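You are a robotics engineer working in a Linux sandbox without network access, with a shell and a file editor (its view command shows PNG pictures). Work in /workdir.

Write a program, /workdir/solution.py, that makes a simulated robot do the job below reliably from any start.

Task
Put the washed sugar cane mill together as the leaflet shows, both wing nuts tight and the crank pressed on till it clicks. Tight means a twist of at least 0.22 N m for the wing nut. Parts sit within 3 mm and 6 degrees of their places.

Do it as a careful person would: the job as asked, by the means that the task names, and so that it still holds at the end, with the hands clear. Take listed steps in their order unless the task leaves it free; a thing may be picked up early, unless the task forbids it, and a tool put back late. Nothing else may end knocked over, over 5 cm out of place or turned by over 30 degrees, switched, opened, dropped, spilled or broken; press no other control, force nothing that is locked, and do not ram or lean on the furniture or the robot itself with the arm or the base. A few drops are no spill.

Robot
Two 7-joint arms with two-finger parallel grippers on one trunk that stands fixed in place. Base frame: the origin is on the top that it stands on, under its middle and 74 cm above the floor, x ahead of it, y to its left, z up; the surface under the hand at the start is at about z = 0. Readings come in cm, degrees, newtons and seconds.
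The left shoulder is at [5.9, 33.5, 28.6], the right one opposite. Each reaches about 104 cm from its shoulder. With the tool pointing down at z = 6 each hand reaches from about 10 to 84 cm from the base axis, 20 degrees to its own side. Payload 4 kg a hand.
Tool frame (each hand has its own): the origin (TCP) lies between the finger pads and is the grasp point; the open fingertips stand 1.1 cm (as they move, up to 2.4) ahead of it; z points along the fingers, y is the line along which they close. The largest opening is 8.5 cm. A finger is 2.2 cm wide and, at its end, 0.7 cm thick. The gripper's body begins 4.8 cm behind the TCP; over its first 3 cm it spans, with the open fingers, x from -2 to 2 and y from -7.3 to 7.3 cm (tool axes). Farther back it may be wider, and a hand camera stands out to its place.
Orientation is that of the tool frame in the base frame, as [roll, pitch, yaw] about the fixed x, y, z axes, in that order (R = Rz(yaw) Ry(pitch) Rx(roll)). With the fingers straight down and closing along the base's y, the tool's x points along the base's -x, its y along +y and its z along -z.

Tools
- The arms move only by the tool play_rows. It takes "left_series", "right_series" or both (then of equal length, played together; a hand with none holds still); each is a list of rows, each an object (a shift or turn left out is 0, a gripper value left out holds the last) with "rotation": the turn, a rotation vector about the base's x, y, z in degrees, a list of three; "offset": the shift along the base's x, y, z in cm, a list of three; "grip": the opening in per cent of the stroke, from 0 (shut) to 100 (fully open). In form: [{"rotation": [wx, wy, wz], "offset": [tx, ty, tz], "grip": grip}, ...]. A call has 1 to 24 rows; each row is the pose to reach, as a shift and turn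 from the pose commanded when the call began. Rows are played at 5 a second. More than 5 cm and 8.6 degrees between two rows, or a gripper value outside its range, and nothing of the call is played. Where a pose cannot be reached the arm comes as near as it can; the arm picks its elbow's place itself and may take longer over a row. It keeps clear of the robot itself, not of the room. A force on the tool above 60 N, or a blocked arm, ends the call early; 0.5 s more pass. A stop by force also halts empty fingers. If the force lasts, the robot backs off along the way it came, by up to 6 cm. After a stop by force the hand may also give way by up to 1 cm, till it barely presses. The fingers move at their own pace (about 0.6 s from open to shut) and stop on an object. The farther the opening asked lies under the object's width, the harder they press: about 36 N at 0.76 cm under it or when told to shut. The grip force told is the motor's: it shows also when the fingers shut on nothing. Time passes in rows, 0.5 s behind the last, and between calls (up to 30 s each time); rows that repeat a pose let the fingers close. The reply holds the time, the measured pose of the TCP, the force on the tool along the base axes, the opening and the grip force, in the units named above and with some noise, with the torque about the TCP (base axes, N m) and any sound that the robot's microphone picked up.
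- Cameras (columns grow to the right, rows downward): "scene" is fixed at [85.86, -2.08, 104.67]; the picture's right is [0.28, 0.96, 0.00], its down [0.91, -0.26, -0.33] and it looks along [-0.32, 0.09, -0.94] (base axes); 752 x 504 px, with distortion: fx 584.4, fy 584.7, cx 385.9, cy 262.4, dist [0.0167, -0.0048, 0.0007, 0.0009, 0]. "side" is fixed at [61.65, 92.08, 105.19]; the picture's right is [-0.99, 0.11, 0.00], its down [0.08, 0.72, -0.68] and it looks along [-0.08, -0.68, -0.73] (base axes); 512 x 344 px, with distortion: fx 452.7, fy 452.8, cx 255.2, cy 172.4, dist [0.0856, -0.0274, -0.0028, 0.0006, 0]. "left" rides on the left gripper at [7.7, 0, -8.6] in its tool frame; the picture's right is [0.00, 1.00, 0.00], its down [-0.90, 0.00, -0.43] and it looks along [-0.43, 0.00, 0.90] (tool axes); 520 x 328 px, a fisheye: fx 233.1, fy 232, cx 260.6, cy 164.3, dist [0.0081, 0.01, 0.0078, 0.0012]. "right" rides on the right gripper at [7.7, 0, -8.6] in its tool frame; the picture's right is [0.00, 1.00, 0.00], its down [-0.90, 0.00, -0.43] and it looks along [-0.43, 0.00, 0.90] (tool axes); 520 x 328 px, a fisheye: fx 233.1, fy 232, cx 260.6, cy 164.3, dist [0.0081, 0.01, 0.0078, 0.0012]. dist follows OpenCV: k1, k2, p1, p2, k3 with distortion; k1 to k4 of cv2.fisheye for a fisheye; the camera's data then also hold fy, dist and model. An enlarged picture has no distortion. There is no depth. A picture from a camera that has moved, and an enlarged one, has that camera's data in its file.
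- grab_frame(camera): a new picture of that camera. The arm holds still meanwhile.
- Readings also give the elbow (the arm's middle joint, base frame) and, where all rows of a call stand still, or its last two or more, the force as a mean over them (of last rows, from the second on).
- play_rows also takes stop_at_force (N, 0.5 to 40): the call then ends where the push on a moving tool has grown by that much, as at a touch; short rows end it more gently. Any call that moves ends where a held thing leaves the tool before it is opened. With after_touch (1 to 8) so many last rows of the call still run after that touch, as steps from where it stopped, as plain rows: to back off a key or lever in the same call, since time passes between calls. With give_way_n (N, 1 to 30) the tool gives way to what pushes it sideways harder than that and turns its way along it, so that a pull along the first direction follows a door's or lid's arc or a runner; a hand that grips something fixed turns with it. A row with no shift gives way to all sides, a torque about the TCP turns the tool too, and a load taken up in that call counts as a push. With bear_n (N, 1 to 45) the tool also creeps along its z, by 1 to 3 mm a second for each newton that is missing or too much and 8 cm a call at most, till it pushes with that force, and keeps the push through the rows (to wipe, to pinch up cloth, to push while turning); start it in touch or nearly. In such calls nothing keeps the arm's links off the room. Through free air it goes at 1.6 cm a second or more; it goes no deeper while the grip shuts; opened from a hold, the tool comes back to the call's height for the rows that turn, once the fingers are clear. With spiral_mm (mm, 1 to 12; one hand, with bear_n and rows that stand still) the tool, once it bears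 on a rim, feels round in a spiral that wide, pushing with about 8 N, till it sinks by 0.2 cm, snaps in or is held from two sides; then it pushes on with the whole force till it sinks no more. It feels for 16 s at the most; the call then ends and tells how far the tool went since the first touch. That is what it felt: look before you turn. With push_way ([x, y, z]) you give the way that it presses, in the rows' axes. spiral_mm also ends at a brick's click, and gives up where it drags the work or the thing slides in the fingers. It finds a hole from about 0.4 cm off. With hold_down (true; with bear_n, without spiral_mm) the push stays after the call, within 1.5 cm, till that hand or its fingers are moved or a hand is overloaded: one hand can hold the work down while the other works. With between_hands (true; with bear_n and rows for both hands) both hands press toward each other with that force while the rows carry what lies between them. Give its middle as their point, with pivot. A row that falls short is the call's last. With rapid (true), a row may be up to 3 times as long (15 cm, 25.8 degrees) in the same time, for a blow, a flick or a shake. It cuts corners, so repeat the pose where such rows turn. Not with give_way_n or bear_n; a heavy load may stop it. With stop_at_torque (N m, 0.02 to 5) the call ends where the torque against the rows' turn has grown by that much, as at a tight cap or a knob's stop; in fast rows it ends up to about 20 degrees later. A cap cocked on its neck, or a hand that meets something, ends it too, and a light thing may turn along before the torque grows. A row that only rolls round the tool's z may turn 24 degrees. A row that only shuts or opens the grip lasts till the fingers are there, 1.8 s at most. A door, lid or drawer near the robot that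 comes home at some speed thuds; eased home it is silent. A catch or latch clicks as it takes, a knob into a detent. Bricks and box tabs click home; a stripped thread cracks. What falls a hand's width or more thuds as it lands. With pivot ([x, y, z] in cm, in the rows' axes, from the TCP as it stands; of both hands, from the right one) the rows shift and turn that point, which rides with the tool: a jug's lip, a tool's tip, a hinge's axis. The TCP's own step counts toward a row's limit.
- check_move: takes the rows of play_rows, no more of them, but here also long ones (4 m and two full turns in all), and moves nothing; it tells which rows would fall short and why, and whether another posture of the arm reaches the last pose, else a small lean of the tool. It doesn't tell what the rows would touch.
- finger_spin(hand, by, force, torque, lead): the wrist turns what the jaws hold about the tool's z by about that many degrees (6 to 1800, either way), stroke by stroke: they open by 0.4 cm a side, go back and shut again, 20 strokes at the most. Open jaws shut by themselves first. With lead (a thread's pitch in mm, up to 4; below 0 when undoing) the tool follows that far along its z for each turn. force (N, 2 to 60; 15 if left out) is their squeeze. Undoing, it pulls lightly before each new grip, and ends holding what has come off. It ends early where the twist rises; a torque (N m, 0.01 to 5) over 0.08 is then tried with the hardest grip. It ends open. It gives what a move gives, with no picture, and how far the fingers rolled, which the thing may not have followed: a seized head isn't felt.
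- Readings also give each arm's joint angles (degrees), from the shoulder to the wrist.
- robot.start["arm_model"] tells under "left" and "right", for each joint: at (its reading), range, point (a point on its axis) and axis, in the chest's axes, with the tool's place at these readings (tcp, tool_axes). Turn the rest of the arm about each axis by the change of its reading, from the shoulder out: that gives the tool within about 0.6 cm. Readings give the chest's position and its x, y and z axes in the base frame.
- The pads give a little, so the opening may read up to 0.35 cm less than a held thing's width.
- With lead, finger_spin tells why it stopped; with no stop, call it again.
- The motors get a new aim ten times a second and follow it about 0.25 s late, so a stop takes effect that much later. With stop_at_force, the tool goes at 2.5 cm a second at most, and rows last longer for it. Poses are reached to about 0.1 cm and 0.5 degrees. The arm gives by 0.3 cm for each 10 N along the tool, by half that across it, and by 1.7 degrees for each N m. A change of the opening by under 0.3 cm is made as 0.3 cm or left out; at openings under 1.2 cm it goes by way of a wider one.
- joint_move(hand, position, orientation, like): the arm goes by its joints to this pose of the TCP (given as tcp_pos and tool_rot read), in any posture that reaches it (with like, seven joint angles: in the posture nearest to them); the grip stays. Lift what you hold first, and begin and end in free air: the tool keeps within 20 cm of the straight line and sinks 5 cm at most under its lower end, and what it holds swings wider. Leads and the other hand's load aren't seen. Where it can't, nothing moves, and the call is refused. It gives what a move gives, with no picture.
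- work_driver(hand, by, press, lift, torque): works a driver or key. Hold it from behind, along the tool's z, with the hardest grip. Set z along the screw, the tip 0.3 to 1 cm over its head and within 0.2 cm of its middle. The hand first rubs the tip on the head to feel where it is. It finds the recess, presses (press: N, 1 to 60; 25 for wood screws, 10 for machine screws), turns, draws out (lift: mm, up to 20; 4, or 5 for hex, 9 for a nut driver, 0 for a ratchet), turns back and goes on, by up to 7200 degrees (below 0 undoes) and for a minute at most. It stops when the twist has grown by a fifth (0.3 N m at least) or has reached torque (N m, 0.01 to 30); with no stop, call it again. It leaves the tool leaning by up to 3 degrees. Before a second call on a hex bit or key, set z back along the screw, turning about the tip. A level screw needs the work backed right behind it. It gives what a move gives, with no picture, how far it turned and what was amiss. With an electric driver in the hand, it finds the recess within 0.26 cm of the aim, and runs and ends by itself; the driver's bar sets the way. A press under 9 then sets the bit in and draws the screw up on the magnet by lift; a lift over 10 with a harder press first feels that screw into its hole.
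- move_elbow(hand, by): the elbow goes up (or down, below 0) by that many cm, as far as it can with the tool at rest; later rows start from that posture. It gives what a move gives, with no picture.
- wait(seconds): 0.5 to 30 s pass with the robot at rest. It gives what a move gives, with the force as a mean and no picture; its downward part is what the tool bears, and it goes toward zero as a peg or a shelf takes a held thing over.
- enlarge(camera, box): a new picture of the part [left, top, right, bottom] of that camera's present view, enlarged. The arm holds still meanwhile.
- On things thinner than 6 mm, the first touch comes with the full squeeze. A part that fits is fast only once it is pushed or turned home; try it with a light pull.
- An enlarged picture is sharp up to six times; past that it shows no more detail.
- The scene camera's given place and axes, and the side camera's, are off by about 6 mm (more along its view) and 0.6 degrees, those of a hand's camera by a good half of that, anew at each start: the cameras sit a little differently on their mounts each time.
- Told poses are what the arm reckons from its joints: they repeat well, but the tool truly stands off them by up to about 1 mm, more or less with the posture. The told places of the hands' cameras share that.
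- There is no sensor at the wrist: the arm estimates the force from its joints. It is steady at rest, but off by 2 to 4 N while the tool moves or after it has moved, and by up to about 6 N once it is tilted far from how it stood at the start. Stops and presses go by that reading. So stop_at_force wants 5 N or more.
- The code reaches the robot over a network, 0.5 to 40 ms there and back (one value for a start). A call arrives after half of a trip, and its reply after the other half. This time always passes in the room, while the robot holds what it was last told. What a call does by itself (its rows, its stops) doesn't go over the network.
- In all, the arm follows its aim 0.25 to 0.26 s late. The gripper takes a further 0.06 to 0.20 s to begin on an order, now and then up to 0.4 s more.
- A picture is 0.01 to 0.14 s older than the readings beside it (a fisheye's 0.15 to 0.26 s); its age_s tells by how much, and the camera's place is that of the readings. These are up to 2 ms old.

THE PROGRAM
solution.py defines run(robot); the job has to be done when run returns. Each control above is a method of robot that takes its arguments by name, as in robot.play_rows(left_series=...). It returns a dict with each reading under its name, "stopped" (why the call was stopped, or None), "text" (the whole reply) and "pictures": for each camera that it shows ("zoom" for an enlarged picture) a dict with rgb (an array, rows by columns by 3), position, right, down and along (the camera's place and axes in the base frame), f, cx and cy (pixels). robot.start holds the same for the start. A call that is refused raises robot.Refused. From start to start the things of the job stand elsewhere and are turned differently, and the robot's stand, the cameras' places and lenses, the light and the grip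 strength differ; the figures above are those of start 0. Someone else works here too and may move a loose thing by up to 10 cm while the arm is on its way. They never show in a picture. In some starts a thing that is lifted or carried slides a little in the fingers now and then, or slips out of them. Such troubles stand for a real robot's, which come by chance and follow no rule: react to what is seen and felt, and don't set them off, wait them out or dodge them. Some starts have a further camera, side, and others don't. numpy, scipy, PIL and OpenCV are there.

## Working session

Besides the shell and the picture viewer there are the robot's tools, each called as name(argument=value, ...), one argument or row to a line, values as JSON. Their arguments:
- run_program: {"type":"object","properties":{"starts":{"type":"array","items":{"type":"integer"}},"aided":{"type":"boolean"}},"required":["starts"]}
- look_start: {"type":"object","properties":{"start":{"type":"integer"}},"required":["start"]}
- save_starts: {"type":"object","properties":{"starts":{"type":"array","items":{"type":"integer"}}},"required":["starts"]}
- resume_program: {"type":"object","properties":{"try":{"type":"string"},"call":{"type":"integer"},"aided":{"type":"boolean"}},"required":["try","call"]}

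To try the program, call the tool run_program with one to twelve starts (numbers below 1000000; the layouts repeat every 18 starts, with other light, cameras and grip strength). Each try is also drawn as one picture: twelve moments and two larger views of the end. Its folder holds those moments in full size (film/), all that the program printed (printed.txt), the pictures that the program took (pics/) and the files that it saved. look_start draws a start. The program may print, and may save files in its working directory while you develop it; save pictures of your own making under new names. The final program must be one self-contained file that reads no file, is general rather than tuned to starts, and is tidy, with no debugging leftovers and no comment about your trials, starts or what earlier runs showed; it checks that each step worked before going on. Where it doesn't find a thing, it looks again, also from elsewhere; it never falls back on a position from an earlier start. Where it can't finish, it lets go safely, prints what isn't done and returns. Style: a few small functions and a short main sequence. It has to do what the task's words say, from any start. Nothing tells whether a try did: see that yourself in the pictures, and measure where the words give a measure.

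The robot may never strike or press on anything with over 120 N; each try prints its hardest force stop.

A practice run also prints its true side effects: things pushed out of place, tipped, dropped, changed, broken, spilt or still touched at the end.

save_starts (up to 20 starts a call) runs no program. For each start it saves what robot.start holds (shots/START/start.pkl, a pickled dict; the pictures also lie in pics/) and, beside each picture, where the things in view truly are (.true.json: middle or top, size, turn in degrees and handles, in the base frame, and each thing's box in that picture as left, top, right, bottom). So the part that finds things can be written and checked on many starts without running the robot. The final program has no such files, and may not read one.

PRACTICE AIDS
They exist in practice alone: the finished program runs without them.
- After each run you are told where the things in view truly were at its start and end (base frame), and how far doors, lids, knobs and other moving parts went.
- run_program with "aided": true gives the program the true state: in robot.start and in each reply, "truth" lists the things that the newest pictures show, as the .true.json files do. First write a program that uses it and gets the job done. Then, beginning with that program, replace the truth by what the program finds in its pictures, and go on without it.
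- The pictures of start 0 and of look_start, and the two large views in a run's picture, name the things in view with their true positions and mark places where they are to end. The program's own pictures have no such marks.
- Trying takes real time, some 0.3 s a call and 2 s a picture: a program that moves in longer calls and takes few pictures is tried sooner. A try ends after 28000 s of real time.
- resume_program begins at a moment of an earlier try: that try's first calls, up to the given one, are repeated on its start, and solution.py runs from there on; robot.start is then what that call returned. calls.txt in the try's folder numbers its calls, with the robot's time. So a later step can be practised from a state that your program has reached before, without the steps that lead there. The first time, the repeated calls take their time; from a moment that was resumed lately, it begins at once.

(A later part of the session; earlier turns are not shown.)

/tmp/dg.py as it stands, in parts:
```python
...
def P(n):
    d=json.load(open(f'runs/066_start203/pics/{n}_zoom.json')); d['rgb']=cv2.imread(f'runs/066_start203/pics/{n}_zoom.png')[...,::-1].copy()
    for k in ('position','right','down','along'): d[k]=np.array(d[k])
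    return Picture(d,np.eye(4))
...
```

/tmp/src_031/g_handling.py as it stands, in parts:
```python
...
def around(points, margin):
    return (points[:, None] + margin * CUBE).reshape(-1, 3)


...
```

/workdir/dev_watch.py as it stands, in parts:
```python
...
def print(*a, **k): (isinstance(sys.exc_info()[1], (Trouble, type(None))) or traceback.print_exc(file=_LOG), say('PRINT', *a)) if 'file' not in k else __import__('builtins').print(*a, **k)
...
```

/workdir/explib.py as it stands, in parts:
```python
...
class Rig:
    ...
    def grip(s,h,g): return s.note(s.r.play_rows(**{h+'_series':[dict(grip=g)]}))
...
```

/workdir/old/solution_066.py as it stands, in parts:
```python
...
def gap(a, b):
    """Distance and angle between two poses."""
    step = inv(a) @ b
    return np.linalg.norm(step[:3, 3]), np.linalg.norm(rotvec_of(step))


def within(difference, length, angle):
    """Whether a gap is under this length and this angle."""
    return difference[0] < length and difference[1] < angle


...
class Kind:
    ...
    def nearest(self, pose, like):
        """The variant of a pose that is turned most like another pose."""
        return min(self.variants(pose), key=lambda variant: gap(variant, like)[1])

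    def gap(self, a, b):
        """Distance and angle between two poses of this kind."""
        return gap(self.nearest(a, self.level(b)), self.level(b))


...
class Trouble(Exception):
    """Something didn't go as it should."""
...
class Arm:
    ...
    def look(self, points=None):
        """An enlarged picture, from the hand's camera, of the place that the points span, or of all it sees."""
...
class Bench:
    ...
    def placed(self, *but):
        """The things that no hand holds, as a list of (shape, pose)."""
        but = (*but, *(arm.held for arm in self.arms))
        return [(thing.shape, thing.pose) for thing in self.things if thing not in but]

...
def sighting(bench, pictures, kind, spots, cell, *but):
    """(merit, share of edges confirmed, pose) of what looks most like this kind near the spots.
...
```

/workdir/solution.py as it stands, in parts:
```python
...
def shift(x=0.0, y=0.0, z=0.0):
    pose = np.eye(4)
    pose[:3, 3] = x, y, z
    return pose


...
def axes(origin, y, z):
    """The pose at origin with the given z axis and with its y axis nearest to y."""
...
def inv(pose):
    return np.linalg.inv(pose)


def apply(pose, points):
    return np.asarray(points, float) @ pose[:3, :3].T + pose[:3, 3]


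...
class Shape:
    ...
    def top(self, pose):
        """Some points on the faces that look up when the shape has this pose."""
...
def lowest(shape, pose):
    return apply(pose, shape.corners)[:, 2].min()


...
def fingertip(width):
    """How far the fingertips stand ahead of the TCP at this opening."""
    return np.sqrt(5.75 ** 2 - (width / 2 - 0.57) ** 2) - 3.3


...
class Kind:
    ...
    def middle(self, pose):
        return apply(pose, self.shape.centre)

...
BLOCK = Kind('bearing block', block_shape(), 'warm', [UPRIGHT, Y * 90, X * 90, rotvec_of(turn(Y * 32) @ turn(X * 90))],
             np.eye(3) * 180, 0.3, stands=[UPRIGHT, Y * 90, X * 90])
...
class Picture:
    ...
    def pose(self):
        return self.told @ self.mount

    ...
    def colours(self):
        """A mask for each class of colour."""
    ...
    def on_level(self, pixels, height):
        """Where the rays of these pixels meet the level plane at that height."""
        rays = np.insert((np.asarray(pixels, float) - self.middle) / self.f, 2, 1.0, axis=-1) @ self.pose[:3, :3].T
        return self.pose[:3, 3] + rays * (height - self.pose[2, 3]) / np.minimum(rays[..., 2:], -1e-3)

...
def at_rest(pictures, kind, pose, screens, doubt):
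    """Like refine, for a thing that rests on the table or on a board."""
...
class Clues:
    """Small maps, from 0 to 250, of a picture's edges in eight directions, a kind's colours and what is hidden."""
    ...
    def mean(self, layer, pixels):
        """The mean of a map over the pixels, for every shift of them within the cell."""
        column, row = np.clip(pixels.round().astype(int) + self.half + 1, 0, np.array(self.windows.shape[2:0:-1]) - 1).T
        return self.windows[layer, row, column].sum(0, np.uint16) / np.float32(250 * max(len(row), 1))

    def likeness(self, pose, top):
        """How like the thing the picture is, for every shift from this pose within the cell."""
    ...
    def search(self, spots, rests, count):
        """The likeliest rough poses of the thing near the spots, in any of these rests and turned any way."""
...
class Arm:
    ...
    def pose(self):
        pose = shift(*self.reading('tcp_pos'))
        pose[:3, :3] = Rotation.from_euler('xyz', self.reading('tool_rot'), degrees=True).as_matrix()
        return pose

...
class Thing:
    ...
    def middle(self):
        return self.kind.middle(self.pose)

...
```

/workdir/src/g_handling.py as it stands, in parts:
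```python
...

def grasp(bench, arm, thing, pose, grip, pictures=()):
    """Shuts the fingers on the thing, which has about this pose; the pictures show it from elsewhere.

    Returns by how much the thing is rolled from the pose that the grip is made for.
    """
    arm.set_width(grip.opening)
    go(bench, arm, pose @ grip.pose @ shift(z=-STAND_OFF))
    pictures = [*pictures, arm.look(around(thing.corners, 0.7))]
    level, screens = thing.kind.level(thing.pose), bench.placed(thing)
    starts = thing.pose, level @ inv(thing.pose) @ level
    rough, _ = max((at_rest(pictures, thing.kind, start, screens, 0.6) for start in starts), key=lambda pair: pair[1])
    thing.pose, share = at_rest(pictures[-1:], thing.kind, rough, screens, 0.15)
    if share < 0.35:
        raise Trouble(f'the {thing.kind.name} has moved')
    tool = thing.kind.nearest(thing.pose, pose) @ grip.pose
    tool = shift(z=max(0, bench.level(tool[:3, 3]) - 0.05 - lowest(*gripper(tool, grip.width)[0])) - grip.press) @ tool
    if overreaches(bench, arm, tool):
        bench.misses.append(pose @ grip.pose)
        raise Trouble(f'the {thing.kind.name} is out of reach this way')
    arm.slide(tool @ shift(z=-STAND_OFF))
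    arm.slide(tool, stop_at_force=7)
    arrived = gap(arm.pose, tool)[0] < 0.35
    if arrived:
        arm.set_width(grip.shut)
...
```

View /tmp/a.png

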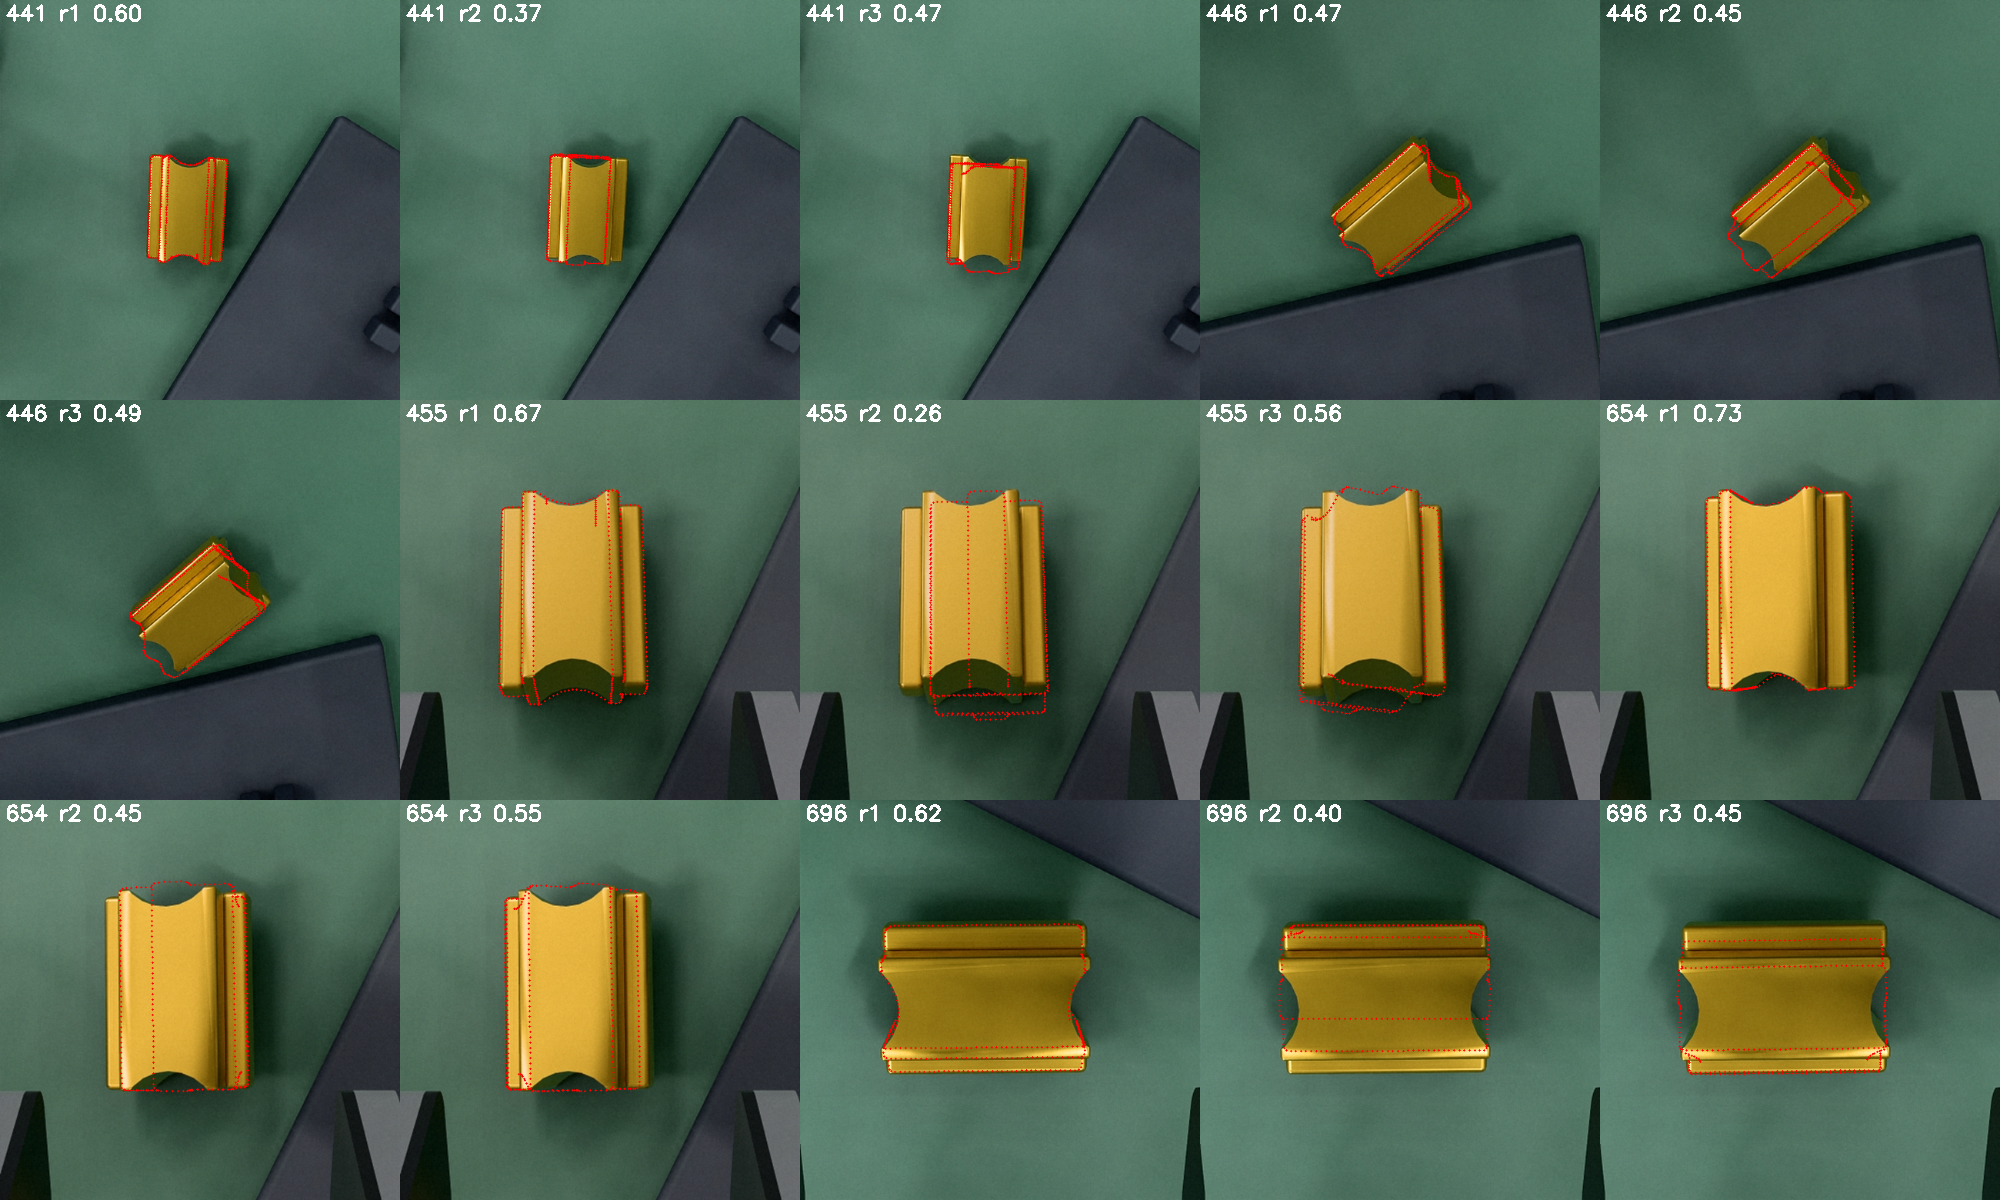

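```bash
cd /workdir && cat > /tmp/dg2.py <<'E'
exec(open('/tmp/dg.py').read().split('ps={')[0])
cam=axes(np.array([7.7,0,-8.6]),np.array([-0.9,0,-0.43]),np.array([-0.43,0,0.9]))
for n in (431,455,477,499,521,544,566,588,610,632,654,676,696):
    p=P(n); tool=p.told@inv(cam)
    print(n,apply(tool,(0,0,4.5+fingertip(2.38))).round(2),'z',tool[:3,2].round(2),'y',tool[:3,1].round(2))
for trio in ((441,446,455),(463,468,477)):
  ps=[P(n) for n in trio]
  p=ps[0]; m=p.colours['warm']; c=np.argwhere(m).mean(0)[::-1]; spot=p.on_level(c,0.9)
  cl=Clues(p,BLOCK,spot*[1,1,0],3,np.zeros(m.shape,bool))
  tries=[(at_rest,q) for q in cl.search([spot*[1,1,0]],BLOCK.rests,6)]
  tries+=[(leaning,q) for q in [q for _,q in tries[:3]]+cl.search([spot*[1,1,0]],BLOCK.slants,12)]
  res=[]
  for s,q in tries:
    q,sh=s(ps[:2],BLOCK,q,[],0.2+BLOCK.shape.radius/8)
    me=2*sh+cl.likeness(q,BLOCK.shape.top(q))[cl.half,cl.half]
    if s is leaning: me-=0.2+max(-lowest(BLOCK.shape,q)-0.15,0)
    res.append((me,sh,s.__name__,q))
  for me,sh,nm,q in sorted(res,key=lambda r:-r[0])[:4]:
    r,s1=at_rest(ps,BLOCK,q,[],0.6); r2,s2=at_rest(ps[-1:],BLOCK,r,[],0.15)
    print(trio,round(me,2),round(sh,2),nm,BLOCK.middle(q).round(2),q[2,:3].round(2),'->',round(s1,2),round(s2,2))
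E
timeout 100 python3 /tmp/dg2.py; sed -n 905,962p solution.py; sed -n 1133,1200p solution.py
```

```text
431 [57.77 -7.21  1.14] z [ 0.68  0.2  -0.71] y [ 0.43 -0.89  0.16]
455 [57.72 -7.24  1.01] z [ 0.64  0.31 -0.7 ] y [ 0.44 -0.9  -0.  ]
477 [57.64 -7.29  0.73] z [ 0.61  0.29 -0.74] y [ 0.44 -0.9   0.01]
499 [57.68 -7.22  0.73] z [ 0.62  0.3  -0.73] y [ 0.44 -0.9   0.  ]
521 [57.66 -7.16  0.91] z [ 0.63  0.32 -0.71] y [ 0.45 -0.89 -0.  ]
544 [57.79 -7.35  1.04] z [ 0.64  0.32 -0.7 ] y [ 0.44 -0.9  -0.  ]
566 [57.82 -7.27  0.96] z [ 0.63  0.31 -0.71] y [ 0.44 -0.9  -0.  ]
588 [57.8  -7.2   0.92] z [ 0.63  0.32 -0.71] y [ 0.45 -0.89 -0.  ]
610 [57.58 -7.26  0.67] z [ 0.6   0.29 -0.74] y [ 0.44 -0.9  -0.  ]
632 [57.58 -7.26  0.69] z [ 0.61  0.3  -0.73] y [ 0.44 -0.9  -0.01]
654 [57.59 -7.21  0.86] z [ 0.37  0.36 -0.86] y [ 0.44 -0.88 -0.18]
676 [57.66 -7.27  0.92] z [ 0.64  0.31 -0.7 ] y [ 0.44 -0.9  -0.  ]
696 [57.72 -7.3   0.38] z [ 0.12 -0.23 -0.97] y [-0.9  -0.45  0.  ]
(441, 446, 455) 1.87 0.38 at_rest [57.87 -6.86  0.93] [-1.  0. -0.] -> 0.24 0.26
(441, 446, 455) 1.7 0.38 leaning [57.79 -6.88  0.91] [-0.99  0.02 -0.1 ] -> 0.26 0.27
(441, 446, 455) 1.69 0.43 leaning [57.78 -6.84  0.88] [-0.98  0.17 -0.09] -> 0.14 0.48
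(441, 446, 455) 1.68 0.43 leaning [57.78 -6.85  0.85] [-0.98  0.16 -0.08] -> 0.16 0.4
(463, 468, 477) 1.67 0.34 leaning [57.89 -6.87  1.09] [ 1.   -0.   -0.06] -> 0.24 0.26
(463, 468, 477) 1.63 0.28 at_rest [57.86 -6.87  0.91] [-1.  0. -0.] -> 0.23 0.27
(463, 468, 477) 1.62 0.44 leaning [57.81 -6.88  0.82] [-0.98  0.12 -0.15] -> 0.2 0.24
(463, 468, 477) 1.61 0.48 leaning [57.84 -6.88  0.76] [-0.96 -0.24  0.12] -> 0.2 0.22
    @property
    def middle(self):
        return self.kind.middle(self.pose)

    @property
    def corners(self):
        return apply(self.pose, self.shape.corners)


class Bench:
    """The robot's arms and what it knows of the table. Misses are the tool's poses at which a grip has failed."""

    def __init__(self, robot):
        self.robot, self.things, self.frame, self.table = robot, [], None, None
        readings = dict(robot.start)
        self.left, self.right = self.arms = [Arm(robot, side, readings) for side in ('left', 'right')]
        self.scene_mount, self.misses, self.frame_moved = np.eye(4), [], False
        self.fixtures = [(MAST, np.eye(4))] + [(COLUMN, shift(*arm.shoulder[:2])) for arm in self.arms]

    def all_of(self, *kinds):
        return [thing for thing in self.things if thing.kind in kinds]

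    def placed(self, *but):
        """The things that no hand holds, as a list of (shape, pose)."""
        but = (*but, *(arm.held for arm in self.arms))
        return [(thing.shape, thing.pose) for thing in self.things if thing not in but]

    def set_frame(self, pose):
        self.frame.pose = pose
        for thing in self.things:
            thing.pose = thing.pose if thing.seat is None else pose @ thing.seat

    def other(self, arm):
        return self.right if arm is self.left else self.left

    def nearest_first(self, point):
        return sorted(self.arms, key=lambda arm: np.linalg.norm(point - arm.shoulder))

    def from_edge(self, point):
        """How far inside the table's outline a point lies."""
        return cv2.pointPolygonTest(self.table, (float(point[0]), float(point[1])), True)

    def level(self, point):
        """The height of the table or board under a point."""
        return max([0.0] + [BOARD_TOP for board in self.all_of(*BOARDS)
                            if board.shape.distance(apply(inv(board.pose), [[*point[:2], BOARD_TOP / 2]]))[0] < 0])

    def over_mill(self, point):
        return (np.abs(apply(inv(self.frame.pose), point)[:2]) < FRAME.shape.high[:2]).all()

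    def room(self, arm, pose, width, enough, *but):
        """How far the arm at this pose keeps from everything, but no more than enough."""
        body, other = arm.body(pose, width), self.other(arm)
        spare = clearance(body, other.body(other.pose, other.width), enough + 3) - 3
        return min(spare, clearance(body[1:], self.fixtures, enough),
                   clearance(body, self.placed(*but), enough), *(lowest(*piece) for piece in body))




def viewpoint(bench, arm, target, distance, leans, roll, unlike=()):
    """A free pose of the hand from which its camera looks at the target, or None; an early lean and the wrist
    near that roll are best. Seen from the target, the camera is to stand well off the directions in unlike."""
    poses = []
    for (rank, lean), yaw in itertools.product(enumerate(leans), range(0, 360, 15)):
        tool = turn(Z * yaw) @ DOWN @ turn(Y * lean)
        pose = shift(*target - apply(tool @ arm.camera, [0, -0.15 * distance, distance])) @ tool
        alike = any(tilt_of(direction, (pose @ arm.camera)[:3, 3] - target) < 22 for direction in unlike)
        if arm.slack(pose) > 6:
            poses.append((35 * rank + abs(arm.posture(pose)[5] - roll) + 300 * alike, pose))
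    return next((pose for _, pose in sorted(poses, key=lambda pair: pair[0])
                 if clearance(arm.body(pose, 8.5), bench.placed(), 3) >= 3
                 and clearance(gripper(pose, 8.5), bench.fixtures, 3) >= 3), None)


def view(bench, target, distance, pictures=(), unlike=()):
    """Brings a hand's camera over the target or, away from earlier pictures and unlike, aside. Returns that arm."""
    unlike = [*unlike, *(picture.pose[:3, 3] - target for picture in pictures)]
    for arm in bench.nearest_first(target):
        roll = np.clip(arm.posture(arm.pose)[5], -60, 60)
        pose = viewpoint(bench, arm, target, distance, ASLANT if unlike else FROM_ABOVE, roll, unlike)
        if pose is not None:
            arm.set_width(8.5)
            go(bench, arm, pose)
            return arm
    raise Trouble('no hand can look there')


def edge_on(kind, pose):
    """The directions from which a standing sieve shows its edge alone, and so hides how high its ends are."""
    standing = kind is SIEVE and abs(pose[2, 1]) < 0.7
    return [(pose @ turn(Y * angle))[:3, 0] for angle in range(0, 360, 10) if standing]


def calibrate(bench, arm):
    """Looks at the frame from several sides to learn how the hand's camera truly sits, and where the frame is."""
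    frame, pictures = bench.frame, []
    for roll, leans in ((-110, (25, 5, -10)), (-50, (-25, -10, 5, 25)), (50, (-25, -10, 5, 25)), (110, (25, 5, -10))):
        pose = viewpoint(bench, arm, frame.middle, 27, leans, roll)
        if pose is None:
            raise Trouble(f'the {arm.side} hand cannot look at the frame')
        go(bench, arm, pose)
        pictures.append(arm.look(frame.corners))

    def settle(rough, *play):
        """Play is how far the arm's told pose may be off in each picture."""
        def scene(n):
            errors, pose = np.r_[n, np.zeros(24)][12:36].reshape(4, 6), moved(frame.shape, rough, n[:6])
            return [(p, p.told @ nudge(n[6:12] + error), frame.shape, pose, []) for p, error in zip(small, errors)]

        numbers, spread = 0.0, [2, 2, 0.01, 0.01, 0.01, 2, 0.4, 0.4, 0.6, 0.4, 0.4, 0.4, *play * 4]
        for scale in (0.05, 0.1, 0.2, 0.4, 1.0):
            small = [picture.shrunk(scale) for picture in pictures]
            numbers, shares = fit(scene, spread, (5, 4, 3, 2), numbers)
        return min(shares), moved(frame.shape, rough, numbers[:6]), nudge(numbers[6:12])

    share, pose, mount = max((settle(shift(*1.5 * way) @ flat(frame.pose)) for way in (0 * X, X, -X, Y, -Y)),
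                             key=lambda result: result[0])
    if share < 0.62:
        share, pose, mount = settle(pose, 0.08, 0.08, 0.08, 0.16, 0.16, 0.16)
    if share < 0.5:
        raise Trouble('the frame is not where it seemed to be')
    arm.mount = mount
    bench.set_frame(pose)
```

```bash
cd /workdir && python3 - <<'E'
p='src/g_handling.py'; s=open(p).read()
old=s[s.index("    pictures = [*pictures, arm.look(around(thing.corners, 0.7))]\n"):s.index("    tool = thing.kind.nearest(thing.pose, pose) @ grip.pose\n")]
s=s.replace(old,"    see_close(bench, thing, [*pictures, arm.look(around(thing.corners, 0.7))])\n")
new='''def see_close(bench, thing, pictures):
    """Corrects the thing's pose by the last, close picture: from where all the pictures put it, or else afresh."""
    kind, level, screens = thing.kind, thing.kind.level(thing.pose), bench.placed(thing)
    starts = thing.pose, level @ inv(thing.pose) @ level
    rough, _ = max((at_rest(pictures, kind, start, screens, 0.6) for start in starts), key=lambda pair: pair[1])
    seen, share = at_rest(pictures[-1:], kind, rough, screens, 0.15)
    if share < 0.35:
        _, share, seen = sighting(bench, pictures[-1:], kind, [thing.middle * [1, 1, 0]], 2, thing)
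        if share < 0.5 or not within(kind.gap(seen, thing.pose), 1, 20):
            raise Trouble(f'the {kind.name} has moved')
    thing.pose = seen


'''
s=s.replace("def grasp(bench",new+"def grasp(bench")
open(p,'w').write(s)
E
cat build.py | head -30
for d in runs/066_*; do echo $d $(stat -c %y $d/calls.txt | cut -c12-19) $(stat -c %y $d/pics/$(ls $d/pics | sort -n | head -1) | cut -c12-19); done; stat -c %y old/solution_066.py
```

```text
"""build.py final | build.py dev MAIN.py [checkpoint.pkl]"""
import glob,sys,base64,zlib
src='\n\n'.join(open(f).read().rstrip('\n')+'\n' for f in sorted(glob.glob('/workdir/src/[a-z]_*.py')))
if sys.argv[1]=='dev':
    src+=open('/workdir/dev_tail.py').read()+open('/workdir/dev_watch.py').read()
    src+='\nBLOB = %r\n'%(base64.b64encode(zlib.compress(open(sys.argv[3],'rb').read())) if len(sys.argv)>3 else None)
    src+=open(sys.argv[2]).read()
    src+='''
def run(robot):
    robot = DEV['robot'] = Proxy(robot)
    bench = restore(robot, BLOB) if BLOB else Bench(robot)
    DEV['bench'] = bench
    try: dev_main(bench)
    except Exception as e: traceback.print_exc(file=_LOG); print(repr(e)); 'last' in DEV and say(show_last('crash'))
    checkpoint(DEV['bench'], 'end'); say('cpu', time.process_time())
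'''
open('/workdir/solution.py','w').write(src); compile(src,'solution.py','exec'); print(len(src.split('\n')),'lines')
runs/066_start196 00:00:00 00:00:00
runs/066_start197 00:00:00 00:00:00
runs/066_start199 00:00:00 00:00:00
runs/066_start200 00:00:00 00:00:00
runs/066_start201 00:00:00 00:00:00
runs/066_start203 00:00:00 00:00:00
runs/066_start204 00:00:00 00:00:00
runs/066_start207 00:00:00 00:00:00
runs/066_start212 00:00:00 00:00:00
runs/066_start230 00:00:00 00:00:00
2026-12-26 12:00:08.478614169 +0000
```

```bash
cd /workdir && python3 build.py final && diff old/solution_066.py solution.py; cat > /tmp/dg3.py <<'E'
exec(open('/tmp/dg.py').read().split('ps={')[0])
import time
class B:
    things=[]
    def all_of(s,*k): return []
    def placed(s,*k): return []
    def level(s,p): return 0.0
    def from_edge(s,p): return 20
class T:
    kind=BLOCK; shape=BLOCK.shape
    middle=property(lambda s:BLOCK.middle(s.pose))
b=B()
for trio in ((414,420,431),(441,446,455),(463,468,477),(485,490,499),(507,512,521),(529,535,544),(552,557,566),(574,579,588),(596,601,610),(618,623,632),(640,645,654),(662,667,676),(684,689,696)):
    ps=[P(n) for n in trio]; t=T()
    _,sh,t.pose=sighting(b,ps[:2],BLOCK,[np.array([57.7,-6.9,0])],3,t); was=t.pose; t0=time.time()
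    try: see_close(b,t,ps); r='ok'
    except Trouble as e: r=str(e)
    print(trio,round(sh,2),was[2,:3].round(2),r,t.middle.round(2),t.pose[2,:3].round(2),round(time.time()-t0,1),flush=True)
# a thing that is not there must still be refused
ps=[P(n) for n in (441,446,455)]; t=T(); _,_,q=sighting(b,ps[:2],BLOCK,[np.array([57.7,-6.9,0])],3,t)
for d in (shift(x=3),shift(y=-4),shift(x=-8),shift(x=30)):
    t.pose=d@q
    try: see_close(b,t,ps); print('accepted',t.middle.round(2))
    except Trouble as e: print('refused')
E
timeout 200 python3 /tmp/dg3.py
```

```text
2008 lines
1527a1528,1540
> def see_close(bench, thing, pictures):
>     """Corrects the thing's pose by the last, close picture: from where all the pictures put it, or else afresh."""
>     kind, level, screens = thing.kind, thing.kind.level(thing.pose), bench.placed(thing)
>     starts = thing.pose, level @ inv(thing.pose) @ level
>     rough, _ = max((at_rest(pictures, kind, start, screens, 0.6) for start in starts), key=lambda pair: pair[1])
>     seen, share = at_rest(pictures[-1:], kind, rough, screens, 0.15)
>     if share < 0.35:
>         _, share, seen = sighting(bench, pictures[-1:], kind, [thing.middle * [1, 1, 0]], 2, thing)
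>         if share < 0.5 or not within(kind.gap(seen, thing.pose), 1, 20):
>             raise Trouble(f'the {kind.name} has moved')
>     thing.pose = seen
> 
> 
1535,1541c1548
<     pictures = [*pictures, arm.look(around(thing.corners, 0.7))]
<     level, screens = thing.kind.level(thing.pose), bench.placed(thing)
<     starts = thing.pose, level @ inv(thing.pose) @ level
<     rough, _ = max((at_rest(pictures, thing.kind, start, screens, 0.6) for start in starts), key=lambda pair: pair[1])
<     thing.pose, share = at_rest(pictures[-1:], thing.kind, rough, screens, 0.15)
<     if share < 0.35:
<         raise Trouble(f'the {thing.kind.name} has moved')
---
>     see_close(bench, thing, [*pictures, arm.look(around(thing.corners, 0.7))])
(414, 420, 431) 0.37 [-1. -0. -0.] ok [57.61 -6.75  0.88] [-1.  0. -0.] 1.0
(441, 446, 455) 0.38 [-1.  0. -0.] ok [57.62 -6.75  0.89] [-1. -0.  0.] 1.1
(463, 468, 477) 0.47 [-0.78 -0.63  0.  ] ok [57.63 -6.78  1.55] [-0.78 -0.63  0.  ] 0.4
(485, 490, 499) 0.43 [ 0.73  0.65 -0.21] the bearing block has moved [58.02 -6.83  1.95] [ 0.73  0.65 -0.21] 1.1
(507, 512, 521) 0.39 [-1.  0. -0.] ok [57.59 -6.81  0.88] [-1.  0. -0.] 0.4
(529, 535, 544) 0.44 [-1. -0. -0.] ok [57.63 -6.77  0.91] [-1.  0.  0.] 0.4
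(552, 557, 566) 0.42 [-1.  0. -0.] ok [57.6  -6.79  0.92] [-1.  0. -0.] 0.4
(574, 579, 588) 0.45 [-1.  0. -0.] ok [57.62 -6.76  0.9 ] [-1.  0. -0.] 0.4
(596, 601, 610) 0.47 [-1.   -0.08  0.06] ok [57.61 -6.76  0.89] [-1. -0.  0.] 1.0
(618, 623, 632) 0.44 [ 0.7   0.69 -0.2 ] the bearing block has moved [58.   -6.82  1.94] [ 0.7   0.69 -0.2 ] 1.0
(640, 645, 654) 0.42 [-1.  0. -0.] ok [57.56 -6.79  0.89] [-1. -0. -0.] 1.2
(662, 667, 676) 0.47 [ 0.98 -0.16 -0.07] ok [57.69 -6.75  0.96] [ 0.98 -0.17 -0.07] 0.4
(684, 689, 696) 0.45 [ 0.67  0.71 -0.21] the bearing block has moved [58.01 -6.84  1.92] [ 0.67  0.71 -0.21] 1.2
refused
refused
refused
refused
```

```bash
cd /workdir && cp solution.py old/solution_067.py && cp -r src old/src_067 && awk 'length>120' solution.py | wc -l
```

```text
0
```

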